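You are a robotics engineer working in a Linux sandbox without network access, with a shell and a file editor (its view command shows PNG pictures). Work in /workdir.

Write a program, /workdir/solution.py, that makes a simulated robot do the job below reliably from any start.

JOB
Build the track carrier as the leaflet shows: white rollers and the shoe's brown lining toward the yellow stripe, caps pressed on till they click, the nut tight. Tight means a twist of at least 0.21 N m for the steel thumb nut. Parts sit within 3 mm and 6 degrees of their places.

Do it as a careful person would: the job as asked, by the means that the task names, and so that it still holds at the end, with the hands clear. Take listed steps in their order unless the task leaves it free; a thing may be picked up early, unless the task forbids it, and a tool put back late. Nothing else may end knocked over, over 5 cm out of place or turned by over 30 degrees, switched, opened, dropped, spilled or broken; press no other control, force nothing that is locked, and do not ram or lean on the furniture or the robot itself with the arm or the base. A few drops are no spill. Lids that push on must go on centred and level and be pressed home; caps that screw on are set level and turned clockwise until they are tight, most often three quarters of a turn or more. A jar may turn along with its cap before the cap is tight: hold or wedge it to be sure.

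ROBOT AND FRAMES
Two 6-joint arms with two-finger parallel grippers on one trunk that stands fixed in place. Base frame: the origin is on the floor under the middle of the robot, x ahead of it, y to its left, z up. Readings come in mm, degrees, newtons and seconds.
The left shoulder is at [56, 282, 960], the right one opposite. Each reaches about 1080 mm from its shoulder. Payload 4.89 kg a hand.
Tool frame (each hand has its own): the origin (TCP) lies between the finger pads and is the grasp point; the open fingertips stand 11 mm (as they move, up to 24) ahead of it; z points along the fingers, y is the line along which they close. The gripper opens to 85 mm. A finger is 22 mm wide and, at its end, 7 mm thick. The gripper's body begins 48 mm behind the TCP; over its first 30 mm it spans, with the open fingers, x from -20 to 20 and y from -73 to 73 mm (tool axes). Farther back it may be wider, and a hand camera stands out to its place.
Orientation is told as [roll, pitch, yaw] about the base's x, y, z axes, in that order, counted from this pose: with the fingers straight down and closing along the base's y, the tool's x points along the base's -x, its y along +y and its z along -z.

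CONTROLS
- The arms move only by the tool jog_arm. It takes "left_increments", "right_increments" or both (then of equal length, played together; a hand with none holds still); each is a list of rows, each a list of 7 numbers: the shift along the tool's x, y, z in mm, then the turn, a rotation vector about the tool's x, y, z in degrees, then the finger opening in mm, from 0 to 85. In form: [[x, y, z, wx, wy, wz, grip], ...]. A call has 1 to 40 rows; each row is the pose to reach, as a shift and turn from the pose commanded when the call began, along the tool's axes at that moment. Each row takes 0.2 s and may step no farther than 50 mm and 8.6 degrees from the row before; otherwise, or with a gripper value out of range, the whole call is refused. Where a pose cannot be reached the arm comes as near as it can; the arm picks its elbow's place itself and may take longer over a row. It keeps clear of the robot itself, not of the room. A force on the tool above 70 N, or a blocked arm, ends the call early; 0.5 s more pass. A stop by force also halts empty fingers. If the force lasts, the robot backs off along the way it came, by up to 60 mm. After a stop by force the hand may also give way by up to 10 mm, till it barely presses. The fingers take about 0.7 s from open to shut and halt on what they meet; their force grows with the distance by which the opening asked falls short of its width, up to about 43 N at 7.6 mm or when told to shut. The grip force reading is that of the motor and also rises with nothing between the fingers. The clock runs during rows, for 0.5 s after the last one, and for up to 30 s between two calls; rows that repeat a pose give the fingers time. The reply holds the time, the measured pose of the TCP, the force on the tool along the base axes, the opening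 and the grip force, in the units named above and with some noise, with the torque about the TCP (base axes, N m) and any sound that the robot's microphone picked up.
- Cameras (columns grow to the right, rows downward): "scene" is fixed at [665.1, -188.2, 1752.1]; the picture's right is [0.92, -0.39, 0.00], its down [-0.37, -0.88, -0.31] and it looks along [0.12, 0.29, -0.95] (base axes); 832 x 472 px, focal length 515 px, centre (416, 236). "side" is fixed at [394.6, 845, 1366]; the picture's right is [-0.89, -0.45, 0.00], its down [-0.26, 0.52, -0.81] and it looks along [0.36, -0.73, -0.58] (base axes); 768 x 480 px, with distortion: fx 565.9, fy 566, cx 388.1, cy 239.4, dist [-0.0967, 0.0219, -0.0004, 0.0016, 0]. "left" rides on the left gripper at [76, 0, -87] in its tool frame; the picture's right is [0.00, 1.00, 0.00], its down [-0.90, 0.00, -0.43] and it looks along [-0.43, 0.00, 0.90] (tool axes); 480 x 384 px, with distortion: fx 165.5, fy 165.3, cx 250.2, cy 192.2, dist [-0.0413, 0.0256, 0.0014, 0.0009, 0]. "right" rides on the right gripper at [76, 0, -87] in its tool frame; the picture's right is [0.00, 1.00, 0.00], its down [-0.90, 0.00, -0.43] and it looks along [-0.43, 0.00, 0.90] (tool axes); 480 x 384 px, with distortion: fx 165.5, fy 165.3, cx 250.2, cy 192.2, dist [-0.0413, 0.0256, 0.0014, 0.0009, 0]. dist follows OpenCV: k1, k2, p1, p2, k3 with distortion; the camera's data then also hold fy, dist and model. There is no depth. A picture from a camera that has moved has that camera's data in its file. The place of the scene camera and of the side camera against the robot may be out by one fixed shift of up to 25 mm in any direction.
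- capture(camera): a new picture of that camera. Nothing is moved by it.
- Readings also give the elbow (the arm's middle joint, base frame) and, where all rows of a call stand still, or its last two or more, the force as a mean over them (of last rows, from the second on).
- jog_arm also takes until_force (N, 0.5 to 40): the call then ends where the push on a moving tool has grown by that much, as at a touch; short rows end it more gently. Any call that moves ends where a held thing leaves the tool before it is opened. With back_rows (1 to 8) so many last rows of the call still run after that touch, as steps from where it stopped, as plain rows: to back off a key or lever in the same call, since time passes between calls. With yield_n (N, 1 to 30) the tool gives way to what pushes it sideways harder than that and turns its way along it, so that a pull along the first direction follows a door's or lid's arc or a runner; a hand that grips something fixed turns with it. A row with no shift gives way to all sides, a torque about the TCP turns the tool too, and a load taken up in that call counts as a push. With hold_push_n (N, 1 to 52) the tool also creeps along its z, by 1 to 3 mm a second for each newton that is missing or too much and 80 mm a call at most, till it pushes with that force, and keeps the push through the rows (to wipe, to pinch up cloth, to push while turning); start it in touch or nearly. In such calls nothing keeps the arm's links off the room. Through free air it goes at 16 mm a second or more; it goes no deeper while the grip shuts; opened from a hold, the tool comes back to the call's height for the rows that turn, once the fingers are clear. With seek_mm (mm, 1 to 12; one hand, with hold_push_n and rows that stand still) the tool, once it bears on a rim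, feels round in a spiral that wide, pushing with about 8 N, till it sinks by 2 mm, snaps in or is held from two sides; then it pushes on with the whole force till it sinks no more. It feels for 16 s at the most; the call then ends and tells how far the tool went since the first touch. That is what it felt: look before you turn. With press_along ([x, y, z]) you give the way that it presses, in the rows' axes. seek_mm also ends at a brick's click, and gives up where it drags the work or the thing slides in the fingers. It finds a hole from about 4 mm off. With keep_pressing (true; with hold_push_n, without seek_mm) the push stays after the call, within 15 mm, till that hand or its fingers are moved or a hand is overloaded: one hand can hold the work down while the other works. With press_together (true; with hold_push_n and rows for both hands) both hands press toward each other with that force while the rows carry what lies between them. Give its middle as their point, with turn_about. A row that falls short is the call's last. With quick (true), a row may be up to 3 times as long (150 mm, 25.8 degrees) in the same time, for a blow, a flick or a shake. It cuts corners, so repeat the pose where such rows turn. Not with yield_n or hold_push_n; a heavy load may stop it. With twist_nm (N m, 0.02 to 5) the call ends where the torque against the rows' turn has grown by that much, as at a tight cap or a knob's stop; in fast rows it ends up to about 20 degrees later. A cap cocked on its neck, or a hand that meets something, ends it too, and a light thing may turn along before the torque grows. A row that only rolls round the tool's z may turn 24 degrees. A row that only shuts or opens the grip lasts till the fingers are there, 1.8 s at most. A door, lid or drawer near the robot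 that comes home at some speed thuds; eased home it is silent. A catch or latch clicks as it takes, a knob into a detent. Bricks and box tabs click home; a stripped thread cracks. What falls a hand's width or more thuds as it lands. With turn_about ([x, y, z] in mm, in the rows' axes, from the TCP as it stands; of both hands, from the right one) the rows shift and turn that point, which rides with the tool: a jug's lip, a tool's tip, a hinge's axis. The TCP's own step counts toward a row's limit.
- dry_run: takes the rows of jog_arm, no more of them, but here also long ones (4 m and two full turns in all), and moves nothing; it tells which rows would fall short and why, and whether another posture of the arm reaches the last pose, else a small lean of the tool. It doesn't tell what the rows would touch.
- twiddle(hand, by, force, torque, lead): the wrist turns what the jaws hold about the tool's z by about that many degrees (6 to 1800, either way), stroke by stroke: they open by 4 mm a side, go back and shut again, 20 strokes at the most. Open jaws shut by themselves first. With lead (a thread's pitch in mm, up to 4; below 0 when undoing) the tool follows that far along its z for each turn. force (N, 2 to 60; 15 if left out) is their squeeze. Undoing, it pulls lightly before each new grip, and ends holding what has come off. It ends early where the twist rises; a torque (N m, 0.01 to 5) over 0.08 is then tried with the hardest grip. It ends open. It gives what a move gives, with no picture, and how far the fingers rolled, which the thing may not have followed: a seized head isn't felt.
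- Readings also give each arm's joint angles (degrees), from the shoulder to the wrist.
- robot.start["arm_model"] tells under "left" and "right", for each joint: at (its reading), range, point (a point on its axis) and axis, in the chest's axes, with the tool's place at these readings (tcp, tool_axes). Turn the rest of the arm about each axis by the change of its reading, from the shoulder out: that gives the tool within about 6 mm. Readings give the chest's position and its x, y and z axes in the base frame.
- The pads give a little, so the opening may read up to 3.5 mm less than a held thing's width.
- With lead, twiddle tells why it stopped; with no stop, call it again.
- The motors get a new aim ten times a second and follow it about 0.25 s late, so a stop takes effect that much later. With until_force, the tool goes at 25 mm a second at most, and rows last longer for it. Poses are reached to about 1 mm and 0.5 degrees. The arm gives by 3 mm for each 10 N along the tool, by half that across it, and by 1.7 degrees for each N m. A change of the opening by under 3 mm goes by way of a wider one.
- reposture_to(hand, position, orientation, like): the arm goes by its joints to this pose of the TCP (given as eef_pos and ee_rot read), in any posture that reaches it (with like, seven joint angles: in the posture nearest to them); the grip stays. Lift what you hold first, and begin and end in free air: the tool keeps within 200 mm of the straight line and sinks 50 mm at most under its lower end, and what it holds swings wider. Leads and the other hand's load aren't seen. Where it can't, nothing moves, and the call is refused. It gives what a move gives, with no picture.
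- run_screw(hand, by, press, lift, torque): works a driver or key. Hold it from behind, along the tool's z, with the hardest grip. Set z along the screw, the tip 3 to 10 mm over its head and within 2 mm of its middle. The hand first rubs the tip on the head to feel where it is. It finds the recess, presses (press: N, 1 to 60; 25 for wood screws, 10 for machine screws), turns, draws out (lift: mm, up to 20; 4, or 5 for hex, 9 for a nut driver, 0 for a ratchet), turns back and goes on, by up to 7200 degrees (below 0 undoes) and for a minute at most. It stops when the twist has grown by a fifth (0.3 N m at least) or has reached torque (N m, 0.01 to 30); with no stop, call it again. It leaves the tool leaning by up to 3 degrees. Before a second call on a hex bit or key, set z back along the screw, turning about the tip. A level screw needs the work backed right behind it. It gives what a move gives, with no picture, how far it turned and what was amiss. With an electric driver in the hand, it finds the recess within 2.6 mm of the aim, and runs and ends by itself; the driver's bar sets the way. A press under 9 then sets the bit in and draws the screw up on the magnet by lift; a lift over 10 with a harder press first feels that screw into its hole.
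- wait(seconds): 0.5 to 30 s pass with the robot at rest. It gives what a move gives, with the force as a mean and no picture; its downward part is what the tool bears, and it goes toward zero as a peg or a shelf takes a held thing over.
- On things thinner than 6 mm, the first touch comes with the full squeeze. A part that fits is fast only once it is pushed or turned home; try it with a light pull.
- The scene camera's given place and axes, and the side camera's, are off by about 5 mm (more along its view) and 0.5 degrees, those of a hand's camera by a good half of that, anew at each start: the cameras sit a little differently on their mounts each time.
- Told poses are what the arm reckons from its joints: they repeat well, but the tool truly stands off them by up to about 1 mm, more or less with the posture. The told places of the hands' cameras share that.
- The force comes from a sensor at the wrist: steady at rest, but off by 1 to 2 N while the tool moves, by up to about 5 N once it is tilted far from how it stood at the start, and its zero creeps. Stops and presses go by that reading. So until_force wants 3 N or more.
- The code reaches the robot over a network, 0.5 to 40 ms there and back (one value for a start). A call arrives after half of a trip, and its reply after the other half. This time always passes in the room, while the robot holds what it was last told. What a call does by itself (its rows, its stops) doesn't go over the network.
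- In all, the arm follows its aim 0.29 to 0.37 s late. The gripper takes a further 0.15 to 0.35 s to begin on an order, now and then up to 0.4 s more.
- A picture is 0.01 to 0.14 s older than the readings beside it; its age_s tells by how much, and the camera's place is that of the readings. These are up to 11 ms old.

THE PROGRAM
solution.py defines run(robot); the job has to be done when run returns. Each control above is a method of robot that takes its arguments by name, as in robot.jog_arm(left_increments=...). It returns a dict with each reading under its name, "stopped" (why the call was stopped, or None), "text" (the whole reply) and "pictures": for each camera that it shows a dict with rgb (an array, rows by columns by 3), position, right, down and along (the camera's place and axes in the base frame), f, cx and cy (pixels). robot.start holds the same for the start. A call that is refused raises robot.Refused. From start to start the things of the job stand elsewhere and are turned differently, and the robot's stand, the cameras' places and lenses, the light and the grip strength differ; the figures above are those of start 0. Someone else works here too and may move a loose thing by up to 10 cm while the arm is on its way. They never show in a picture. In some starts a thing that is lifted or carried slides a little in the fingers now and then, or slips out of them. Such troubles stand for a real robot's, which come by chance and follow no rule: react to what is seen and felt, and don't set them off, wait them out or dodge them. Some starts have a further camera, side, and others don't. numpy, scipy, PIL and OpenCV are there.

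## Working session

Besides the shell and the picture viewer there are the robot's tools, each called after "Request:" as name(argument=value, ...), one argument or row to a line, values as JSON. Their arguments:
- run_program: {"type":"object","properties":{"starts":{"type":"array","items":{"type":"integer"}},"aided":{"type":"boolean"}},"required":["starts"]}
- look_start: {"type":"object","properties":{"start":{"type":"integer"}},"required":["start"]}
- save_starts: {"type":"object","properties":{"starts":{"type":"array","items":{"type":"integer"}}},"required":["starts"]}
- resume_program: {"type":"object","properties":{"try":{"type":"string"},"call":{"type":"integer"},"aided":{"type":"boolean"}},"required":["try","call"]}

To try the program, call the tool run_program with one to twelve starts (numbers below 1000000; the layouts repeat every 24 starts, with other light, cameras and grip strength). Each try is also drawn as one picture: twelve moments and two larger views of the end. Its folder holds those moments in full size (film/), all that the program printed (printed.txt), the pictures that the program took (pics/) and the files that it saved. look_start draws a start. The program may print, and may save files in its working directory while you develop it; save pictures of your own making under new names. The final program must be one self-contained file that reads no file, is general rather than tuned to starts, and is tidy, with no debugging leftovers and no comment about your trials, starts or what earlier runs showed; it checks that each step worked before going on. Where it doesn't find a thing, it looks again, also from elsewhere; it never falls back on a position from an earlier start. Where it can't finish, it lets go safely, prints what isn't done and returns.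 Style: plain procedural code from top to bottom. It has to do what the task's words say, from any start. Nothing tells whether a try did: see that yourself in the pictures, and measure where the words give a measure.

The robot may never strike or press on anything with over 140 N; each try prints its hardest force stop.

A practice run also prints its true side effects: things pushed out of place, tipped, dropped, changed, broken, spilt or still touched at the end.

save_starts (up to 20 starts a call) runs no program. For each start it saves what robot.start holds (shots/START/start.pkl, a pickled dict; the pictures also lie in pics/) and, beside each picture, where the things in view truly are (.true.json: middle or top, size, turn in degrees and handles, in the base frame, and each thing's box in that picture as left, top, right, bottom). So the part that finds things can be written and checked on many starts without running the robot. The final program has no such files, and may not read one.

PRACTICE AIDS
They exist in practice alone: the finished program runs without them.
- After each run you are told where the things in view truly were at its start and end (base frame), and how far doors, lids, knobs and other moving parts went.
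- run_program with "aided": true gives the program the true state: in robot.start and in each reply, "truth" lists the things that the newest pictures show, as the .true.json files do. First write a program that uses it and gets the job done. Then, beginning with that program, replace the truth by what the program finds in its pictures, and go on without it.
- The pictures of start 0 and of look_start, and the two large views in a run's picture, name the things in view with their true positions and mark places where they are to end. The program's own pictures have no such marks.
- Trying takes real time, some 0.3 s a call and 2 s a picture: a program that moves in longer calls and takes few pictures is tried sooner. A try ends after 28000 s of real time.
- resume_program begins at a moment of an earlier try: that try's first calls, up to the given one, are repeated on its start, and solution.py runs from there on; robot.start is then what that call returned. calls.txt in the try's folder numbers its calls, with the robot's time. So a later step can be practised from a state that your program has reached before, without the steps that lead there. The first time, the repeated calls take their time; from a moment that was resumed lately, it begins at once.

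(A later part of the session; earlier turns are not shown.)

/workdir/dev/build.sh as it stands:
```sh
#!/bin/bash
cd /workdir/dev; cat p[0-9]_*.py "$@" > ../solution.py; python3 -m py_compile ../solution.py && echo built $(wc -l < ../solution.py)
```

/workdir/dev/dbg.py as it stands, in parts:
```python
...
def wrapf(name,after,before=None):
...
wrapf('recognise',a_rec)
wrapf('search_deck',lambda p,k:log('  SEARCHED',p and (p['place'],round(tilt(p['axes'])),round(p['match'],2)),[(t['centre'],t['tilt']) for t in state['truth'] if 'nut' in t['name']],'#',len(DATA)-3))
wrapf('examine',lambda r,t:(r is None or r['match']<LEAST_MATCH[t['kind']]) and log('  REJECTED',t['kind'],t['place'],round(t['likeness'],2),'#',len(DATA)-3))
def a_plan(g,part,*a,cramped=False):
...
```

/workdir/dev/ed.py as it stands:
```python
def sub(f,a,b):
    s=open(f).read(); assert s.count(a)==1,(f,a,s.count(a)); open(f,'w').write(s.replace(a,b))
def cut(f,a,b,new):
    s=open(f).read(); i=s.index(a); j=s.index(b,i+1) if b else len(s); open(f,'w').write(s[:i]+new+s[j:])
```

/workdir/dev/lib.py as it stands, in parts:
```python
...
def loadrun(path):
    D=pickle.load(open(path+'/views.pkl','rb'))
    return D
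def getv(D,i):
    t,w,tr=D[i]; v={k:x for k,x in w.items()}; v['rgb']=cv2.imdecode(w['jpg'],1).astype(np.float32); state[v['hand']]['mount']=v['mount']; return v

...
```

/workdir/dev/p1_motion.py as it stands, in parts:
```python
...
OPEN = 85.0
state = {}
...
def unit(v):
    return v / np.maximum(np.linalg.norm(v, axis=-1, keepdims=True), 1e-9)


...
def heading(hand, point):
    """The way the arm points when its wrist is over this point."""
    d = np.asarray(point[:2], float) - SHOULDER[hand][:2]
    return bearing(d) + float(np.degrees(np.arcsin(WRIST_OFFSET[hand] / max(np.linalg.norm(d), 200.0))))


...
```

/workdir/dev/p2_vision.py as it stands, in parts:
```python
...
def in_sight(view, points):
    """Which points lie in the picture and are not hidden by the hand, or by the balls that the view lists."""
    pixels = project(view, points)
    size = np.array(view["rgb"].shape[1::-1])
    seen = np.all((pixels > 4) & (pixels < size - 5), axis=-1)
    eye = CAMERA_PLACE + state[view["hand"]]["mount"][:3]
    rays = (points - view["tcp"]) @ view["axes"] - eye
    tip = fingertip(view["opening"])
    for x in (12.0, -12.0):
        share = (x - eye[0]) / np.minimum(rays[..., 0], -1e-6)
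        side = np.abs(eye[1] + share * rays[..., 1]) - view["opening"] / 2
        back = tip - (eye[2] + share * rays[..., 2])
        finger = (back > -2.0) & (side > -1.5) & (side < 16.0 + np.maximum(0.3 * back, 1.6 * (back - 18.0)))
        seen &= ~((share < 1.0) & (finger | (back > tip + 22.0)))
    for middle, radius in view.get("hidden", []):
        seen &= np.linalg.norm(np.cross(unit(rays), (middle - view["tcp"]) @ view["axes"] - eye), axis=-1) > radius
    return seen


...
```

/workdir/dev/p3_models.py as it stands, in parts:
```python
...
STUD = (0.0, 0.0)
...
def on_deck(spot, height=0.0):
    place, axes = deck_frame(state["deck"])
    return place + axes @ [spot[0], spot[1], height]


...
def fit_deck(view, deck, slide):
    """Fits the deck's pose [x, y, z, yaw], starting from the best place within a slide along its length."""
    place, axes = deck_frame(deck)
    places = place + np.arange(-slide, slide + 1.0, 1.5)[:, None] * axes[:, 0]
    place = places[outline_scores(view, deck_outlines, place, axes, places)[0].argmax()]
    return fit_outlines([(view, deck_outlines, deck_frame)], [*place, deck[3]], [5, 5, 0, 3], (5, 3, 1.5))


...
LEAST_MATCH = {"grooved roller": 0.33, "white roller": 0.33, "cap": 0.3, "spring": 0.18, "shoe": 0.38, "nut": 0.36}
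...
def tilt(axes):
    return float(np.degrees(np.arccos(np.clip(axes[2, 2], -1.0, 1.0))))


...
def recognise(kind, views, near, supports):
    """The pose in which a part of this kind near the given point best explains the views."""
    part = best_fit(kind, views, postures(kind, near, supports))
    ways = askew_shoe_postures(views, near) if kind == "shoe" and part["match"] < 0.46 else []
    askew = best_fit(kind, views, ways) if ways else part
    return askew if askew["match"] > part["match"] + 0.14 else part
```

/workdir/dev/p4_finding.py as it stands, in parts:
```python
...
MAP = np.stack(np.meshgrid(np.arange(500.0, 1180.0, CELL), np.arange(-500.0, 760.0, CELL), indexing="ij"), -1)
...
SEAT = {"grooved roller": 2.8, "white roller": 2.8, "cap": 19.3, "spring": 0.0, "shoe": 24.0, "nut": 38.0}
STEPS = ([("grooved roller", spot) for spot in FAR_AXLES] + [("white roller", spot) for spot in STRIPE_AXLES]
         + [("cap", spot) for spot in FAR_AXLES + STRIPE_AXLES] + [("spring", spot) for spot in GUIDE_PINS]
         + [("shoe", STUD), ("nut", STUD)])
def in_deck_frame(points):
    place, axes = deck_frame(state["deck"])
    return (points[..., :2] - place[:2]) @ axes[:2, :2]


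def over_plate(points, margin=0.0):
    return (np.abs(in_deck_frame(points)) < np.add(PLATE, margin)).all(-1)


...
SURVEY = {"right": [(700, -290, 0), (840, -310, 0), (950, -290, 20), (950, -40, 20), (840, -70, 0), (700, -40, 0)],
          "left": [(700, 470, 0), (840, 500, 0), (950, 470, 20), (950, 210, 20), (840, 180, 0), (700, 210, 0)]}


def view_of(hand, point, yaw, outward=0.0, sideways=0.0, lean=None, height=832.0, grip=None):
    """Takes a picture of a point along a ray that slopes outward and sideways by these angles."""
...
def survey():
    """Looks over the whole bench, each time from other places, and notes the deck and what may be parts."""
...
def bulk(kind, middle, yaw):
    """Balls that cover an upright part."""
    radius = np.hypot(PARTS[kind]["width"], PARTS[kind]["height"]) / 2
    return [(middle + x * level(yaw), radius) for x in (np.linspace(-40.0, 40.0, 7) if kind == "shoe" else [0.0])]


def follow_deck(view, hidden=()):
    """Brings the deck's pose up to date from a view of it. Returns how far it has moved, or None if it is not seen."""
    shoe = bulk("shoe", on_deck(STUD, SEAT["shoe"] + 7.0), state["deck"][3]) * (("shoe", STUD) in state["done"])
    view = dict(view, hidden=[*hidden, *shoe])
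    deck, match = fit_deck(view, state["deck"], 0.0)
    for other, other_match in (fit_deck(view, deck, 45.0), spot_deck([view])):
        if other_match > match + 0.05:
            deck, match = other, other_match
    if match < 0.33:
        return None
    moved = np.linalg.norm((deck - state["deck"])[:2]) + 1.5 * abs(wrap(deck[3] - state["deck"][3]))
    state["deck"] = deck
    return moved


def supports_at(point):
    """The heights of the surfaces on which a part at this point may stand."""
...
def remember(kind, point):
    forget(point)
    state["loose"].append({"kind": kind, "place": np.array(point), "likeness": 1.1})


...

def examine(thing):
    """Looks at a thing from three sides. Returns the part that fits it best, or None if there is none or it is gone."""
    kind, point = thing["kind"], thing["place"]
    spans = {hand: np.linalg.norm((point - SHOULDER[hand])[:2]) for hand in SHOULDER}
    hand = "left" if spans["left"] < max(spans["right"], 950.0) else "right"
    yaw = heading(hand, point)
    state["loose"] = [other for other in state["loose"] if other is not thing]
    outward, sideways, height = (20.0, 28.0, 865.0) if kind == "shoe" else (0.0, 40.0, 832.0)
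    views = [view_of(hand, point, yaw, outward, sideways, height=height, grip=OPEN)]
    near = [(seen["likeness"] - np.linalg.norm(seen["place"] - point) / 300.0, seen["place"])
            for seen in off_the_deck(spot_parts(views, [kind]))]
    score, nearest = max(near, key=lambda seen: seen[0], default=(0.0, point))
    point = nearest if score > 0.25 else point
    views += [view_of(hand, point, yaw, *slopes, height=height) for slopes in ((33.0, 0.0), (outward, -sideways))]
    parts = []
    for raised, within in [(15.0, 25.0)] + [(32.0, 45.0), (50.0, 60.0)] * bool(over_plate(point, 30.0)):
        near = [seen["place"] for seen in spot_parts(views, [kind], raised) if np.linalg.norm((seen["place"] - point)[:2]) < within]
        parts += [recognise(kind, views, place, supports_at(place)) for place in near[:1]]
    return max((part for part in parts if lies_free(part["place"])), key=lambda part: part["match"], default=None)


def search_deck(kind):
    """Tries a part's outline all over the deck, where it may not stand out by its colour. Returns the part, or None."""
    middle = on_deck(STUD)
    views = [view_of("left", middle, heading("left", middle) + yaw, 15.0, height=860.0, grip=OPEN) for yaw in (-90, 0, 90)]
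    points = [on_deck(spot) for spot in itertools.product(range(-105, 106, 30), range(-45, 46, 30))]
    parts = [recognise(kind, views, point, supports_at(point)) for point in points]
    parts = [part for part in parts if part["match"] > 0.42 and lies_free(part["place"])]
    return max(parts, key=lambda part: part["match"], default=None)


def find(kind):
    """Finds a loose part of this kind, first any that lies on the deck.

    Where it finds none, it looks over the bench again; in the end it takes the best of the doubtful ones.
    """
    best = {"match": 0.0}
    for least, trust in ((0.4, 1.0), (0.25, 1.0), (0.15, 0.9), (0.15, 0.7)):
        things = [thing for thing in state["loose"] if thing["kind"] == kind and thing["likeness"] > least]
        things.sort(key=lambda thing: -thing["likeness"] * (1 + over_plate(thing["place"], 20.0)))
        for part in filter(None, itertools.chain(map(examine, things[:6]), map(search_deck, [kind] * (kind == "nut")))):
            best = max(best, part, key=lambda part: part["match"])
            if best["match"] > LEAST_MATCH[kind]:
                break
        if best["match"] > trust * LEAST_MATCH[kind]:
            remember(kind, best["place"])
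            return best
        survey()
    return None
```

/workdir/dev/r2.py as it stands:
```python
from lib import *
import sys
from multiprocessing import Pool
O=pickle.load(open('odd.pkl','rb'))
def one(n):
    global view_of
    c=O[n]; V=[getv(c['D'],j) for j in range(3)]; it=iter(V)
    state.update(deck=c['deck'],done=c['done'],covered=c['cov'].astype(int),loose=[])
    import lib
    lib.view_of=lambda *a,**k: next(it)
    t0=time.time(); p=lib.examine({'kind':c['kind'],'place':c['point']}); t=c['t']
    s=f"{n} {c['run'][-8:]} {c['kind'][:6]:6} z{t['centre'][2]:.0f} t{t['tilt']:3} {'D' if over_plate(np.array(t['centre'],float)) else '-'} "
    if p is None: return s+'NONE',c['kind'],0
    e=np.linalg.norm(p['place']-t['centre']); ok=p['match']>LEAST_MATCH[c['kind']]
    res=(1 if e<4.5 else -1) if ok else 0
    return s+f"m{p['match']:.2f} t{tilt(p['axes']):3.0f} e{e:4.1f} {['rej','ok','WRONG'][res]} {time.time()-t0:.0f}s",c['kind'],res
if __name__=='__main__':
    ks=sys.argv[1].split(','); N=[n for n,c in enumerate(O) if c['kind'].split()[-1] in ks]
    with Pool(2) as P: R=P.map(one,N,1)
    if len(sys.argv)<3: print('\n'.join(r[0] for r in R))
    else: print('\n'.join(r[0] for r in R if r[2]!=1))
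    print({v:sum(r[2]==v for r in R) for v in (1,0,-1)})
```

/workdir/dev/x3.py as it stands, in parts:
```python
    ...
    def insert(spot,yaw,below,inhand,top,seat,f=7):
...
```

View /workdir/v/a.png

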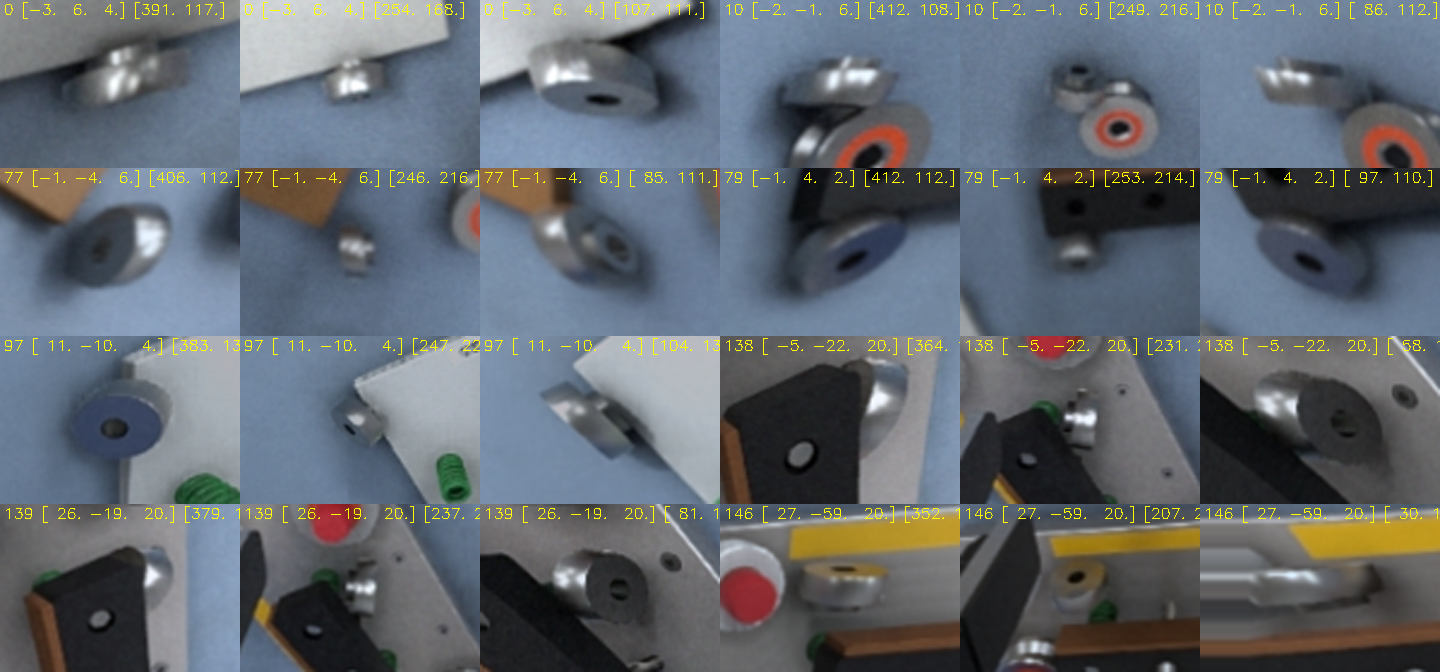

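```bash
cd /workdir/dev; python3 - <<'E'
from ed import *
sub('p2_vision.py','''        seen &= np.linalg.norm(np.cross(unit(rays), (middle - view["tcp"]) @ view["axes"] - eye), axis=-1) > radius
''','''        ball = (middle - view["tcp"]) @ view["axes"] - eye
        seen &= (np.linalg.norm(np.cross(unit(rays), ball), axis=-1) > radius) | (np.sum((ball - rays) * rays, axis=-1) > 0.0)
''')
cut('p4_finding.py','def follow_deck(view, hidden=()):','    deck, match = fit_deck(view, state["deck"], 0.0)','''def past_the_shoe(view, hidden=()):
    """The view without what the mounted shoe hides in it, nor what these further balls hide."""
    shoe = bulk("shoe", on_deck(STUD, SEAT["shoe"] + 7.0), state["deck"][3]) * (("shoe", STUD) in state["done"])
    return dict(view, hidden=[*hidden, *shoe])


def follow_deck(view, hidden=()):
    """Brings the deck's pose up to date from a view of it. Returns how far it has moved, or None if it is not seen."""
    view = past_the_shoe(view, hidden)
''')
sub('p4_finding.py','def examine(thing):','def examine(thing, off):')
sub('p4_finding.py','''    yaw = heading(hand, point)
    state["loose"] = [other''','''    yaw = heading(hand, point) + off
    state["loose"] = [other''')
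sub('p4_finding.py','parts += [recognise(kind, views, place, supports_at(place)) for place in near[:1]]','parts += [recognise(kind, [past_the_shoe(view) for view in views], place, supports_at(place)) for place in near[:1]]')
cut('p4_finding.py','def search_deck(kind):','    points = [on_deck(spot)','''def search_deck(kind, off):
    """Tries a part's outline all over the deck, where it may not stand out by its colour. Returns the part, or None."""
    middle = on_deck(STUD)
    views = [past_the_shoe(view_of("left", middle, heading("left", middle) + yaw + off, 15.0, height=860.0, grip=OPEN))
             for yaw in (-90, 0, 90)]
''')
cut('p4_finding.py','def find(kind):',None,'''def find(kind):
    """Finds a loose part of this kind, first any that lies on the deck.

    Where it finds none, it looks over the bench again and from other sides; in the end it takes the best doubtful one.
    """
    best = {"match": 0.0}
    for least, trust, off in ((0.4, 1.0, 0.0), (0.25, 1.0, 0.0), (0.15, 0.9, 45.0), (0.15, 0.7, -45.0)):
        things = [thing for thing in state["loose"] if thing["kind"] == kind and thing["likeness"] > least]
        things.sort(key=lambda thing: -thing["likeness"] * (1 + over_plate(thing["place"], 20.0)))
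        for thing in things[:6] + [None] * (kind == "nut"):
            part = examine(thing, off) if thing else search_deck(kind, off)
            best = max(best, part or best, key=lambda part: part["match"])
            if best["match"] > LEAST_MATCH[kind]:
                break
        if best["match"] > trust * LEAST_MATCH[kind]:
            remember(kind, best["place"])
            return best
        if state["surveys"] < MOST_SURVEYS:
            survey()
    return None
''')
sub('p4_finding.py','''(700, 210, 0)]}
''','''(700, 210, 0)]}
MOST_SURVEYS = 14
''')
sub('dbg.py',"wrapf('search_deck',lambda p,k:","wrapf('search_deck',lambda p,k,off:")
sub('dbg.py',"wrapf('examine',lambda r,t:","wrapf('examine',lambda r,t,off:")
sub('r2.py',"c['point']});","c['point']},0.);")
E
cat > r4.py <<'E'
import r2,sys
for n in map(int,sys.argv[1].split(',')): print(r2.one(n)[0])
E
python3 r4.py 138,139,146,147,161,162; python3 - <<'E'
import sys; sys.path.insert(0,'/workdir/dev')
from lib import *
import lib
for run,i in (('023_start275',239),('023_start275',269),('023_start272',None),('023_start276',None)):
    d='/workdir/runs/'+run; D=loadrun(d)
    if i is None: i=[j for j in range(len(D)) if 'search_deck' in D[j][0]][0]
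    V=[getv(D,j) for j in (i,i+1,i+2)]; it=iter(V); lib.view_of=lambda *a,**k: next(it)
    state.update(deck=V[0]['deck'],done=STEPS[:11],covered=np.zeros(MAP.shape[:2],int),loose=[]); state['covered'][over_plate(MAP)]=3
    T=[t for t in D[i][2] if 'nut' in t['name']]
    t0=time.time(); p=lib.search_deck('nut',0); print(run,p and (p['place'],tilt(p['axes']),p['match']),[(t['centre'],t['tilt']) for t in T],time.time()-t0)
    if T:
        c=np.array(T[0]['centre'],float); p=recognise('nut',[past_the_shoe(v) for v in V],c,supports_at(c)); print('  at truth',p['place'],tilt(p['axes']),p['match'],in_deck_frame(c))
E
```

```text
138 start272 nut    z768 t 91 D m0.28 t 16 e28.2 rej 3s
139 start272 nut    z768 t 91 D m0.28 t 90 e 2.5 rej 3s
146 start275 nut    z768 t 90 D m0.32 t 90 e61.2 rej 2s
147 start275 nut    z768 t 90 D m0.54 t 90 e 0.6 ok 3s
161 start276 nut    z766 t 47 D m0.78 t 47 e 1.0 ok 4s
162 start276 nut    z766 t 47 D m0.79 t 47 e 1.1 ok 3s
023_start275 None [([735.0, 89.0, 768.0], 90)] 29.734376907348633
  at truth [732.55  88.87 768.2 ] 89.99999999999999 0.2880307680357267 [ 41.3  -30.94]
023_start275 None [([735.0, 89.0, 768.0], 90)] 28.104312658309937
  at truth [732.46  89.35 768.2 ] 89.99999999999999 0.2762010866888751 [ 41.02 -31.04]
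023_start272 (array([879.21, 170.26, 768.2 ]), 89.99999999999999, 0.4580509955070814) [([880.0, 170.0, 768.0], 91)] 27.779955625534058
  at truth [879.21 170.25 768.2 ] 89.99999999999999 0.46132807617130744 [-31.95  20.54]
023_start276 (array([835.15,  47.  , 767.31]), 38.71724097607097, np.float32(0.44136855)) [([845.0, 47.0, 766.0], 47)] 27.534226894378662
  at truth [844.42  47.25 766.95] 49.446436796595066 0.59175074 [-75.64  -8.28]
```

```bash
cd /workdir/dev; ./build.sh dbg.py
```

```text
built 1640
```

Request:
run_program(
  starts=[312,313,314,315,316,317,318,319,320,321,322,323],
)

```text
start 312: the program ran to its end; ended at 696 s after 332 calls; force stops 0; side effects: none; picture: runs/024_start312/film.png
truly, at the start (base frame, mm): carrier deck middle [920.0, 197.0, 773.0], turned -2.0 degrees; grooved steel roller middle [827.0, 336.0, 756.0], turned 136.0 degrees; grooved steel roller middle [849.0, 547.0, 748.0], turned 12.0 degrees; white roller middle [715.0, 222.0, 748.0], turned -30.0 degrees; white roller middle [1019.0, 304.0, 748.0], turned 96.0 degrees; green spring middle [834.0, 74.0, 752.0], turned 25.0 degrees; green spring middle [721.0, -132.0, 752.0], turned 70.0 degrees; belt shoe middle [954.0, 52.0, 747.0], turned 106.0 degrees; red axle cap middle [661.0, 15.0, 747.0], turned -152.0 degrees; red axle cap middle [681.0, -133.0, 747.0], turned 89.0 degrees; red axle cap middle [740.0, 149.0, 747.0], turned 9.0 degrees; red axle cap middle [783.0, -248.0, 747.0], turned 142.0 degrees; steel thumb nut middle [753.0, 42.0, 747.0], turned -35.0 degrees; kit board middle [804.0, 402.0, 744.0], turned -89.0 degrees
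truly, at the end (base frame, mm): carrier deck middle [923.0, 196.0, 773.0], turned -2.0 degrees; grooved steel roller middle [1004.0, 227.0, 765.0], turned 128.0 degrees; grooved steel roller middle [844.0, 232.0, 765.0], turned 1.0 degrees; white roller middle [1001.0, 159.0, 765.0], turned -9.0 degrees; white roller middle [842.0, 164.0, 765.0], turned 122.0 degrees; green spring middle [958.0, 195.0, 766.0], turned 34.0 degrees; green spring middle [886.0, 197.0, 766.0], turned 108.0 degrees; belt shoe middle [923.0, 194.0, 785.0], turned -2.0 degrees; red axle cap middle [1004.0, 227.0, 781.0], turned -132.0 degrees; red axle cap middle [844.0, 232.0, 781.0], turned 120.0 degrees; red axle cap middle [1001.0, 159.0, 781.0], turned 13.0 degrees; red axle cap middle [841.0, 164.0, 781.0], turned 164.0 degrees; steel thumb nut middle [923.0, 196.0, 799.0], turned -56.0 degrees; kit board middle [804.0, 402.0, 744.0], turned -89.0 degrees; blue sensor carton middle [745.0, -740.0, 749.0], turned -6.0 degrees; yellow bracket carton middle [850.0, -740.0, 749.0], turned 7.0 degrees
done 12

start 313: the program ran to its end; ended at 939 s after 422 calls; force stops 0; side effects: none; picture: runs/024_start313/film.png
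truly, at the start (base frame, mm): carrier deck middle [885.0, 194.0, 773.0], turned -162.0 degrees; grooved steel roller middle [671.0, 245.0, 748.0], turned 53.0 degrees; grooved steel roller middle [896.0, 325.0, 748.0], turned 12.0 degrees; white roller middle [933.0, 524.0, 748.0], turned -32.0 degrees; white roller middle [616.0, 387.0, 748.0], turned -164.0 degrees; green spring middle [850.0, -58.0, 760.0], turned -49.0 degrees; green spring middle [739.0, 218.0, 752.0], turned -5.0 degrees; belt shoe middle [652.0, 65.0, 747.0], turned -41.0 degrees; red axle cap middle [852.0, -215.0, 747.0], turned -118.0 degrees; red axle cap middle [679.0, -28.0, 747.0], turned 108.0 degrees; red axle cap middle [907.0, -155.0, 747.0], turned 83.0 degrees; red axle cap middle [745.0, -195.0, 747.0], turned -160.0 degrees; steel thumb nut middle [945.0, 50.0, 752.0], turned -99.0 degrees; kit board middle [775.0, 390.0, 744.0], turned -90.0 degrees; kit board middle [859.0, 3.0, 744.0], turned -89.0 degrees
truly, at the end (base frame, mm): carrier deck middle [885.0, 193.0, 773.0], turned -162.0 degrees; grooved steel roller middle [820.0, 135.0, 765.0], turned 70.0 degrees; grooved steel roller middle [972.0, 185.0, 765.0], turned 15.0 degrees; white roller middle [951.0, 250.0, 765.0], turned -13.0 degrees; white roller middle [799.0, 200.0, 765.0], turned -170.0 degrees; green spring middle [851.0, 181.0, 766.0], turned -44.0 degrees; green spring middle [920.0, 203.0, 766.0], turned 5.0 degrees; belt shoe middle [885.0, 194.0, 785.0], turned -162.0 degrees; red axle cap middle [972.0, 185.0, 781.0], turned -77.0 degrees; red axle cap middle [951.0, 250.0, 781.0], turned 138.0 degrees; red axle cap middle [820.0, 135.0, 781.0], turned 119.0 degrees; red axle cap middle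 [799.0, 200.0, 781.0], turned -107.0 degrees; steel thumb nut middle [885.0, 193.0, 799.0], turned 46.0 degrees; kit board middle [775.0, 390.0, 744.0], turned -90.0 degrees; blue sensor carton middle [695.0, -740.0, 749.0], turned -6.0 degrees; yellow bracket carton middle [800.0, -740.0, 749.0], turned 7.0 degrees
done 12

start 314: the program ran to its end; ended at 767 s after 395 calls; force stops 0; side effects: none; picture: runs/024_start314/film.png
truly, at the start (base frame, mm): carrier deck middle [860.0, 18.0, 773.0], turned 5.0 degrees; grooved steel roller middle [948.0, 188.0, 748.0], turned 101.0 degrees; grooved steel roller middle [941.0, 363.0, 748.0], turned 134.0 degrees; white roller middle [878.0, 501.0, 748.0], turned -50.0 degrees; white roller middle [886.0, 158.0, 748.0], turned -105.0 degrees; green spring middle [772.0, -157.0, 752.0], turned -29.0 degrees; green spring middle [823.0, -98.0, 752.0], turned 110.0 degrees; belt shoe middle [704.0, 94.0, 747.0], turned 96.0 degrees; red axle cap middle [798.0, 166.0, 747.0], turned 115.0 degrees; red axle cap middle [907.0, -123.0, 755.0], turned 10.0 degrees; red axle cap middle [839.0, 159.0, 747.0], turned 167.0 degrees; red axle cap middle [937.0, -217.0, 755.0], turned 170.0 degrees; steel thumb nut middle [656.0, 4.0, 747.0], turned -68.0 degrees; kit board middle [957.0, -188.0, 744.0], turned -101.0 degrees; kit board middle [825.0, 340.0, 744.0], turned -90.0 degrees
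truly, at the end (base frame, mm): carrier deck middle [860.0, 18.0, 773.0], turned 6.0 degrees; grooved steel roller middle [777.0, 44.0, 765.0], turned 113.0 degrees; grooved steel roller middle [936.0, 60.0, 765.0], turned 150.0 degrees; white roller middle [943.0, -8.0, 765.0], turned -47.0 degrees; white roller middle [783.0, -23.0, 765.0], turned -107.0 degrees; green spring middle [825.0, 15.0, 766.0], turned -3.0 degrees; green spring middle [896.0, 21.0, 766.0], turned 119.0 degrees; belt shoe middle [860.0, 16.0, 785.0], turned 6.0 degrees; red axle cap middle [943.0, -8.0, 781.0], turned -173.0 degrees; red axle cap middle [936.0, 60.0, 781.0], turned 2.0 degrees; red axle cap middle [783.0, -23.0, 781.0], turned 154.0 degrees; red axle cap middle [777.0, 44.0, 781.0], turned -166.0 degrees; steel thumb nut middle [860.0, 18.0, 799.0], turned -100.0 degrees; kit board middle [825.0, 340.0, 744.0], turned -90.0 degrees; blue sensor carton middle [745.0, -790.0, 749.0], turned -6.0 degrees; yellow bracket carton middle [850.0, -790.0, 749.0], turned 7.0 degrees
done 12

start 315: the program ran to its end; ended at 735 s after 377 calls; force stops 0; side effects: none; picture: runs/024_start315/film.png
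truly, at the start (base frame, mm): carrier deck middle [902.0, 162.0, 773.0], turned -118.0 degrees; grooved steel roller middle [965.0, 346.0, 753.0], turned 154.0 degrees; grooved steel roller middle [694.0, 195.0, 748.0], turned 91.0 degrees; white roller middle [831.0, 504.0, 753.0], turned 155.0 degrees; white roller middle [735.0, 514.0, 748.0], turned 53.0 degrees; green spring middle [685.0, 80.0, 752.0], turned 63.0 degrees; green spring middle [759.0, 172.0, 752.0], turned 128.0 degrees; belt shoe middle [686.0, 354.0, 747.0], turned -136.0 degrees; red axle cap middle [772.0, -161.0, 755.0], turned -14.0 degrees; red axle cap middle [674.0, -13.0, 747.0], turned -179.0 degrees; red axle cap middle [932.0, -218.0, 747.0], turned 160.0 degrees; red axle cap middle [965.0, -30.0, 747.0], turned 173.0 degrees; steel thumb nut middle [652.0, -170.0, 747.0], turned 116.0 degrees; kit board middle [881.0, 406.0, 744.0], turned -97.0 degrees; kit board middle [825.0, -110.0, 744.0], turned -90.0 degrees
truly, at the end (base frame, mm): carrier deck middle [903.0, 162.0, 773.0], turned -119.0 degrees; grooved steel roller middle [894.0, 75.0, 765.0], turned 143.0 degrees; grooved steel roller middle [971.0, 216.0, 765.0], turned 120.0 degrees; white roller middle [835.0, 108.0, 765.0], turned 63.0 degrees; white roller middle [911.0, 248.0, 765.0], turned 31.0 degrees; green spring middle [920.0, 193.0, 766.0], turned 123.0 degrees; green spring middle [885.0, 130.0, 766.0], turned 171.0 degrees; belt shoe middle [901.0, 163.0, 785.0], turned -118.0 degrees; red axle cap middle [971.0, 216.0, 781.0], turned 15.0 degrees; red axle cap middle [911.0, 248.0, 781.0], turned -157.0 degrees; red axle cap middle [894.0, 75.0, 781.0], turned -145.0 degrees; red axle cap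 middle [834.0, 108.0, 781.0], turned -143.0 degrees; steel thumb nut middle [903.0, 162.0, 799.0], turned 113.0 degrees; kit board middle [881.0, 405.0, 744.0], turned -97.0 degrees; blue sensor carton middle [745.0, -740.0, 749.0], turned -6.0 degrees; yellow bracket carton middle [850.0, -740.0, 749.0], turned 7.0 degrees
done 12

start 316: the program ran to its end; ended at 806 s after 412 calls; force stops 0; side effects: none; picture: runs/024_start316/film.png
truly, at the start (base frame, mm): carrier deck middle [767.0, 99.0, 773.0], turned -83.0 degrees; grooved steel roller middle [652.0, 185.0, 748.0], turned -118.0 degrees; grooved steel roller middle [912.0, 191.0, 748.0], turned -29.0 degrees; white roller middle [732.0, 408.0, 756.0], turned -47.0 degrees; white roller middle [912.0, 463.0, 748.0], turned 23.0 degrees; green spring middle [665.0, -312.0, 752.0], turned 51.0 degrees; green spring middle [891.0, -37.0, 752.0], turned 89.0 degrees; belt shoe middle [625.0, 7.0, 747.0], turned 153.0 degrees; red axle cap middle [865.0, -131.0, 748.0], turned 90.0 degrees; red axle cap middle [666.0, -67.0, 747.0], turned 180.0 degrees; red axle cap middle [850.0, -77.0, 755.0], turned 51.0 degrees; red axle cap middle [907.0, -118.0, 747.0], turned 66.0 degrees; steel thumb nut middle [920.0, -207.0, 747.0], turned -67.0 degrees; kit board middle [772.0, -154.0, 744.0], turned -89.0 degrees; kit board middle [748.0, 336.0, 744.0], turned -71.0 degrees
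truly, at the end (base frame, mm): carrier deck middle [767.0, 99.0, 773.0], turned -83.0 degrees; grooved steel roller middle [792.0, 182.0, 765.0], turned -92.0 degrees; grooved steel roller middle [810.0, 23.0, 765.0], turned -42.0 degrees; white roller middle [742.0, 16.0, 765.0], turned -78.0 degrees; white roller middle [724.0, 175.0, 765.0], turned 13.0 degrees; green spring middle [772.0, 63.0, 766.0], turned 40.0 degrees; green spring middle [763.0, 135.0, 766.0], turned 25.0 degrees; belt shoe middle [765.0, 99.0, 785.0], turned -84.0 degrees; red axle cap middle [810.0, 24.0, 781.0], turned -68.0 degrees; red axle cap middle [742.0, 16.0, 781.0], turned -172.0 degrees; red axle cap middle [792.0, 183.0, 781.0], turned 68.0 degrees; red axle cap middle [724.0, 175.0, 781.0], turned 80.0 degrees; steel thumb nut middle [767.0, 99.0, 799.0], turned -58.0 degrees; kit board middle [748.0, 336.0, 744.0], turned -71.0 degrees; blue sensor carton middle [695.0, -790.0, 749.0], turned -6.0 degrees; yellow bracket carton middle [800.0, -790.0, 749.0], turned 7.0 degrees
done 12

start 317: the program ran to its end; ended at 1115 s after 590 calls; force stops 0; side effects: none; picture: runs/024_start317/film.png
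truly, at the start (base frame, mm): carrier deck middle [846.0, 109.0, 773.0], turned -94.0 degrees; grooved steel roller middle [739.0, 174.0, 748.0], turned -102.0 degrees; grooved steel roller middle [758.0, 276.0, 756.0], turned -41.0 degrees; white roller middle [718.0, 54.0, 748.0], turned 32.0 degrees; white roller middle [921.0, 468.0, 748.0], turned -44.0 degrees; green spring middle [801.0, -80.0, 760.0], turned -58.0 degrees; green spring middle [659.0, -143.0, 752.0], turned 103.0 degrees; belt shoe middle [663.0, -37.0, 747.0], turned -100.0 degrees; red axle cap middle [685.0, 134.0, 747.0], turned 15.0 degrees; red axle cap middle [1001.0, -225.0, 747.0], turned -79.0 degrees; red axle cap middle [954.0, -33.0, 747.0], turned -20.0 degrees; red axle cap middle [951.0, 166.0, 747.0], turned -16.0 degrees; steel thumb nut middle [874.0, -173.0, 755.0], turned -86.0 degrees; kit board middle [816.0, 342.0, 744.0], turned -95.0 degrees; kit board middle [809.0, -111.0, 744.0], turned -92.0 degrees
truly, at the end (base frame, mm): carrier deck middle [845.0, 109.0, 773.0], turned -95.0 degrees; grooved steel roller middle [873.0, 27.0, 765.0], turned -87.0 degrees; grooved steel roller middle [886.0, 186.0, 765.0], turned 56.0 degrees; white roller middle [806.0, 32.0, 765.0], turned 45.0 degrees; white roller middle [818.0, 192.0, 765.0], turned -39.0 degrees; green spring middle [843.0, 74.0, 766.0], turned -83.0 degrees; green spring middle [849.0, 145.0, 766.0], turned 72.0 degrees; belt shoe middle [844.0, 109.0, 785.0], turned -94.0 degrees; red axle cap middle [805.0, 32.0, 781.0], turned 11.0 degrees; red axle cap middle [818.0, 192.0, 781.0], turned -60.0 degrees; red axle cap middle [873.0, 27.0, 781.0], turned -24.0 degrees; red axle cap middle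 [886.0, 187.0, 781.0], turned 19.0 degrees; steel thumb nut middle [845.0, 109.0, 799.0], turned -67.0 degrees; kit board middle [816.0, 342.0, 744.0], turned -95.0 degrees; blue sensor carton middle [745.0, -790.0, 749.0], turned -6.0 degrees; yellow bracket carton middle [850.0, -790.0, 749.0], turned 7.0 degrees
done 12

start 318: the program ran to its end; ended at 768 s after 381 calls; force stops 0; side effects: none; picture: runs/024_start318/film.png
truly, at the start (base frame, mm): carrier deck middle [794.0, 109.0, 773.0], turned -90.0 degrees; grooved steel roller middle [662.0, 323.0, 748.0], turned -109.0 degrees; grooved steel roller middle [757.0, 257.0, 748.0], turned 110.0 degrees; white roller middle [816.0, 546.0, 748.0], turned 151.0 degrees; white roller middle [627.0, 212.0, 748.0], turned 34.0 degrees; green spring middle [661.0, -138.0, 752.0], turned 124.0 degrees; green spring middle [815.0, 267.0, 752.0], turned 100.0 degrees; belt shoe middle [898.0, 247.0, 747.0], turned -101.0 degrees; red axle cap middle [648.0, 142.0, 747.0], turned -129.0 degrees; red axle cap middle [911.0, 30.0, 747.0], turned 141.0 degrees; red axle cap middle [851.0, -239.0, 747.0], turned -117.0 degrees; red axle cap middle [801.0, -276.0, 747.0], turned 159.0 degrees; steel thumb nut middle [700.0, -259.0, 747.0], turned -175.0 degrees; kit board middle [801.0, -131.0, 744.0], turned -87.0 degrees; kit board middle [775.0, 390.0, 744.0], turned -90.0 degrees
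truly, at the end (base frame, mm): carrier deck middle [794.0, 110.0, 773.0], turned -90.0 degrees; grooved steel roller middle [828.0, 30.0, 765.0], turned -118.0 degrees; grooved steel roller middle [828.0, 190.0, 765.0], turned 154.0 degrees; white roller middle [760.0, 190.0, 765.0], turned 136.0 degrees; white roller middle [760.0, 30.0, 765.0], turned 34.0 degrees; green spring middle [794.0, 74.0, 766.0], turned 107.0 degrees; green spring middle [794.0, 146.0, 766.0], turned 42.0 degrees; belt shoe middle [792.0, 110.0, 785.0], turned -90.0 degrees; red axle cap middle [760.0, 190.0, 781.0], turned -99.0 degrees; red axle cap middle [828.0, 30.0, 781.0], turned 176.0 degrees; red axle cap middle [828.0, 190.0, 781.0], turned -130.0 degrees; red axle cap middle [760.0, 30.0, 781.0], turned 178.0 degrees; steel thumb nut middle [794.0, 110.0, 799.0], turned -139.0 degrees; kit board middle [775.0, 390.0, 744.0], turned -90.0 degrees; blue sensor carton middle [695.0, -740.0, 749.0], turned -6.0 degrees; yellow bracket carton middle [800.0, -740.0, 749.0], turned 7.0 degrees
done 12

start 319: the program ran to its end; ended at 669 s after 337 calls; force stops 0; side effects: none; picture: runs/024_start319/film.png
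truly, at the start (base frame, mm): carrier deck middle [900.0, 162.0, 773.0], turned 60.0 degrees; grooved steel roller middle [619.0, 367.0, 748.0], turned -150.0 degrees; grooved steel roller middle [962.0, 476.0, 748.0], turned -159.0 degrees; white roller middle [614.0, 465.0, 748.0], turned -168.0 degrees; white roller middle [801.0, 455.0, 756.0], turned 109.0 degrees; green spring middle [708.0, -155.0, 760.0], turned 54.0 degrees; green spring middle [698.0, 26.0, 752.0], turned -36.0 degrees; belt shoe middle [662.0, 238.0, 747.0], turned -78.0 degrees; red axle cap middle [627.0, -42.0, 747.0], turned -76.0 degrees; red axle cap middle [742.0, 81.0, 747.0], turned 13.0 degrees; red axle cap middle [703.0, 123.0, 747.0], turned -21.0 degrees; red axle cap middle [752.0, 183.0, 747.0], turned 66.0 degrees; steel thumb nut middle [970.0, -105.0, 747.0], turned -18.0 degrees; kit board middle [775.0, 390.0, 744.0], turned -90.0 degrees; kit board middle [763.0, -92.0, 744.0], turned -74.0 degrees
truly, at the end (base frame, mm): carrier deck middle [901.0, 161.0, 773.0], turned 61.0 degrees; grooved steel roller middle [832.0, 108.0, 765.0], turned -159.0 degrees; grooved steel roller middle [910.0, 248.0, 765.0], turned -174.0 degrees; white roller middle [970.0, 214.0, 765.0], turned -167.0 degrees; white roller middle [892.0, 75.0, 765.0], turned 82.0 degrees; green spring middle [884.0, 130.0, 766.0], turned 125.0 degrees; green spring middle [919.0, 192.0, 766.0], turned 14.0 degrees; belt shoe middle [903.0, 160.0, 785.0], turned 61.0 degrees; red axle cap middle [832.0, 108.0, 781.0], turned -62.0 degrees; red axle cap middle [970.0, 214.0, 781.0], turned 24.0 degrees; red axle cap middle [911.0, 248.0, 781.0], turned -10.0 degrees; red axle cap middle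 [892.0, 75.0, 781.0], turned 58.0 degrees; steel thumb nut middle [901.0, 161.0, 799.0], turned -25.0 degrees; kit board middle [775.0, 390.0, 744.0], turned -90.0 degrees; blue sensor carton middle [695.0, -740.0, 749.0], turned -6.0 degrees; yellow bracket carton middle [800.0, -740.0, 749.0], turned 7.0 degrees
done 12

start 320: the program ran to its end; ended at 834 s after 426 calls; force stops 0; side effects: none; picture: runs/024_start320/film.png
truly, at the start (base frame, mm): carrier deck middle [914.0, 165.0, 773.0], turned 18.0 degrees; grooved steel roller middle [821.0, 443.0, 756.0], turned 51.0 degrees; grooved steel roller middle [729.0, 204.0, 748.0], turned 132.0 degrees; white roller middle [698.0, 334.0, 748.0], turned 125.0 degrees; white roller middle [708.0, 474.0, 748.0], turned 167.0 degrees; green spring middle [960.0, 17.0, 752.0], turned 21.0 degrees; green spring middle [686.0, -58.0, 752.0], turned 62.0 degrees; belt shoe middle [725.0, 111.0, 747.0], turned -163.0 degrees; red axle cap middle [776.0, -171.0, 747.0], turned 79.0 degrees; red axle cap middle [731.0, 265.0, 747.0], turned 110.0 degrees; red axle cap middle [903.0, -19.0, 755.0], turned 45.0 degrees; red axle cap middle [669.0, -148.0, 747.0], turned 114.0 degrees; steel thumb nut middle [858.0, -216.0, 747.0], turned 49.0 degrees; kit board middle [846.0, 418.0, 744.0], turned -105.0 degrees; kit board middle [830.0, -43.0, 744.0], turned -90.0 degrees
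truly, at the end (base frame, mm): carrier deck middle [915.0, 164.0, 773.0], turned 19.0 degrees; grooved steel roller middle [980.0, 222.0, 765.0], turned 36.0 degrees; grooved steel roller middle [828.0, 170.0, 765.0], turned 139.0 degrees; white roller middle [850.0, 106.0, 765.0], turned 132.0 degrees; white roller middle [1002.0, 158.0, 765.0], turned 167.0 degrees; green spring middle [881.0, 152.0, 766.0], turned 31.0 degrees; green spring middle [949.0, 175.0, 766.0], turned 109.0 degrees; belt shoe middle [916.0, 162.0, 785.0], turned 19.0 degrees; red axle cap middle [850.0, 106.0, 781.0], turned 122.0 degrees; red axle cap middle [1001.0, 157.0, 781.0], turned 104.0 degrees; red axle cap middle [828.0, 170.0, 781.0], turned 56.0 degrees; red axle cap middle [980.0, 222.0, 781.0], turned 141.0 degrees; steel thumb nut middle [915.0, 164.0, 799.0], turned 59.0 degrees; blue sensor carton middle [745.0, -690.0, 749.0], turned -6.0 degrees; kit board middle [846.0, 418.0, 744.0], turned -105.0 degrees; yellow bracket carton middle [850.0, -690.0, 749.0], turned 7.0 degrees
done 12

start 321: the program ran to its end; ended at 713 s after 354 calls; force stops 0; side effects: none; picture: runs/024_start321/film.png
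truly, at the start (base frame, mm): carrier deck middle [839.0, 112.0, 773.0], turned 99.0 degrees; grooved steel roller middle [707.0, 139.0, 748.0], turned -110.0 degrees; grooved steel roller middle [789.0, 323.0, 756.0], turned 90.0 degrees; white roller middle [902.0, 355.0, 748.0], turned 18.0 degrees; white roller middle [652.0, 209.0, 748.0], turned -164.0 degrees; green spring middle [921.0, -69.0, 752.0], turned -21.0 degrees; green spring middle [619.0, -242.0, 752.0], turned -6.0 degrees; belt shoe middle [646.0, -33.0, 747.0], turned -113.0 degrees; red axle cap middle [914.0, -28.0, 747.0], turned -12.0 degrees; red axle cap middle [698.0, -162.0, 755.0], turned -147.0 degrees; red axle cap middle [717.0, 7.0, 747.0], turned -77.0 degrees; red axle cap middle [689.0, 50.0, 747.0], turned 31.0 degrees; steel thumb nut middle [644.0, -291.0, 747.0], turned 81.0 degrees; kit board middle [739.0, 341.0, 744.0], turned -102.0 degrees; kit board middle [775.0, -160.0, 744.0], turned -90.0 degrees
truly, at the end (base frame, mm): carrier deck middle [840.0, 111.0, 773.0], turned 99.0 degrees; grooved steel roller middle [819.0, 26.0, 765.0], turned -79.0 degrees; grooved steel roller middle [794.0, 185.0, 765.0], turned 79.0 degrees; white roller middle [886.0, 37.0, 765.0], turned 33.0 degrees; white roller middle [861.0, 196.0, 765.0], turned -151.0 degrees; green spring middle [846.0, 76.0, 766.0], turned -45.0 degrees; green spring middle [834.0, 146.0, 766.0], turned -11.0 degrees; belt shoe middle [842.0, 112.0, 785.0], turned 99.0 degrees; red axle cap middle [793.0, 185.0, 781.0], turned 24.0 degrees; red axle cap middle [819.0, 27.0, 782.0], turned -130.0 degrees; red axle cap middle [861.0, 195.0, 781.0], turned -59.0 degrees; red axle cap middle [886.0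, 37.0, 781.0], turned 46.0 degrees; steel thumb nut middle [840.0, 111.0, 799.0], turned 123.0 degrees; kit board middle [739.0, 341.0, 744.0], turned -102.0 degrees; blue sensor carton middle [695.0, -790.0, 749.0], turned -6.0 degrees; yellow bracket carton middle [800.0, -790.0, 749.0], turned 7.0 degrees
done 12

start 322: the program ran to its end; ended at 819 s after 419 calls; force stops 0; side effects: none; picture: runs/024_start322/film.png
truly, at the start (base frame, mm): carrier deck middle [780.0, 133.0, 773.0], turned -90.0 degrees; grooved steel roller middle [771.0, 403.0, 756.0], turned -176.0 degrees; grooved steel roller middle [878.0, 399.0, 748.0], turned -105.0 degrees; white roller middle [617.0, 348.0, 748.0], turned 147.0 degrees; white roller middle [820.0, 486.0, 748.0], turned -160.0 degrees; green spring middle [867.0, 49.0, 752.0], turned 138.0 degrees; green spring middle [791.0, -292.0, 752.0], turned -99.0 degrees; belt shoe middle [683.0, 132.0, 747.0], turned 98.0 degrees; red axle cap middle [663.0, 22.0, 747.0], turned 57.0 degrees; red axle cap middle [654.0, -202.0, 747.0], turned -60.0 degrees; red axle cap middle [978.0, -148.0, 747.0], turned 171.0 degrees; red axle cap middle [745.0, -132.0, 747.0], turned -83.0 degrees; steel thumb nut middle [838.0, -284.0, 747.0], turned -46.0 degrees; kit board middle [775.0, 340.0, 744.0], turned -90.0 degrees; kit board middle [868.0, -140.0, 744.0], turned -83.0 degrees
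truly, at the end (base frame, mm): carrier deck middle [780.0, 133.0, 773.0], turned -90.0 degrees; grooved steel roller middle [814.0, 212.0, 765.0], turned -179.0 degrees; grooved steel roller middle [813.0, 53.0, 765.0], turned -116.0 degrees; white roller middle [745.0, 53.0, 765.0], turned 144.0 degrees; white roller middle [746.0, 213.0, 765.0], turned -169.0 degrees; green spring middle [780.0, 168.0, 766.0], turned 99.0 degrees; green spring middle [780.0, 97.0, 766.0], turned -101.0 degrees; belt shoe middle [778.0, 132.0, 785.0], turned -90.0 degrees; red axle cap middle [746.0, 213.0, 781.0], turned 73.0 degrees; red axle cap middle [745.0, 53.0, 781.0], turned -40.0 degrees; red axle cap middle [814.0, 213.0, 781.0], turned 28.0 degrees; red axle cap middle [813.0, 53.0, 781.0], turned -69.0 degrees; steel thumb nut middle [780.0, 133.0, 799.0], turned -42.0 degrees; kit board middle [775.0, 340.0, 744.0], turned -90.0 degrees; blue sensor carton middle [695.0, -790.0, 749.0], turned -6.0 degrees; yellow bracket carton middle [800.0, -790.0, 749.0], turned 7.0 degrees
done 12

start 323: the program ran to its end; ended at 768 s after 411 calls; force stops 0; side effects: none; picture: runs/024_start323/film.png
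truly, at the start (base frame, mm): carrier deck middle [772.0, 126.0, 773.0], turned -97.0 degrees; grooved steel roller middle [900.0, 177.0, 748.0], turned 15.0 degrees; grooved steel roller middle [619.0, 410.0, 748.0], turned 165.0 degrees; white roller middle [642.0, 329.0, 748.0], turned -124.0 degrees; white roller middle [850.0, 476.0, 756.0], turned -145.0 degrees; green spring middle [641.0, 23.0, 752.0], turned 177.0 degrees; green spring middle [592.0, -65.0, 752.0], turned 82.0 degrees; belt shoe middle [636.0, 210.0, 747.0], turned -153.0 degrees; red axle cap middle [671.0, 68.0, 747.0], turned -59.0 degrees; red axle cap middle [821.0, -296.0, 747.0], turned -160.0 degrees; red axle cap middle [606.0, 64.0, 747.0], turned 125.0 degrees; red axle cap middle [905.0, 13.0, 747.0], turned 19.0 degrees; steel thumb nut middle [902.0, -90.0, 747.0], turned -66.0 degrees; kit board middle [775.0, -110.0, 744.0], turned -90.0 degrees; kit board middle [790.0, 437.0, 744.0], turned -70.0 degrees
truly, at the end (base frame, mm): carrier deck middle [772.0, 126.0, 773.0], turned -96.0 degrees; grooved steel roller middle [815.0, 201.0, 765.0], turned 28.0 degrees; grooved steel roller middle [797.0, 43.0, 765.0], turned 134.0 degrees; white roller middle [748.0, 209.0, 765.0], turned -123.0 degrees; white roller middle [729.0, 50.0, 765.0], turned -170.0 degrees; green spring middle [776.0, 161.0, 766.0], turned -110.0 degrees; green spring middle [768.0, 90.0, 766.0], turned 50.0 degrees; belt shoe middle [770.0, 126.0, 785.0], turned -96.0 degrees; red axle cap middle [729.0, 50.0, 781.0], turned -59.0 degrees; red axle cap middle [747.0, 209.0, 781.0], turned -103.0 degrees; red axle cap middle [797.0, 43.0, 781.0], turned 128.0 degrees; red axle cap middle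 [815.0, 202.0, 781.0], turned 54.0 degrees; steel thumb nut middle [772.0, 126.0, 799.0], turned -74.0 degrees; kit board middle [790.0, 437.0, 744.0], turned -70.0 degrees; blue sensor carton middle [695.0, -740.0, 749.0], turned -6.0 degrees; yellow bracket carton middle [800.0, -740.0, 749.0], turned 7.0 degrees
done 12
```

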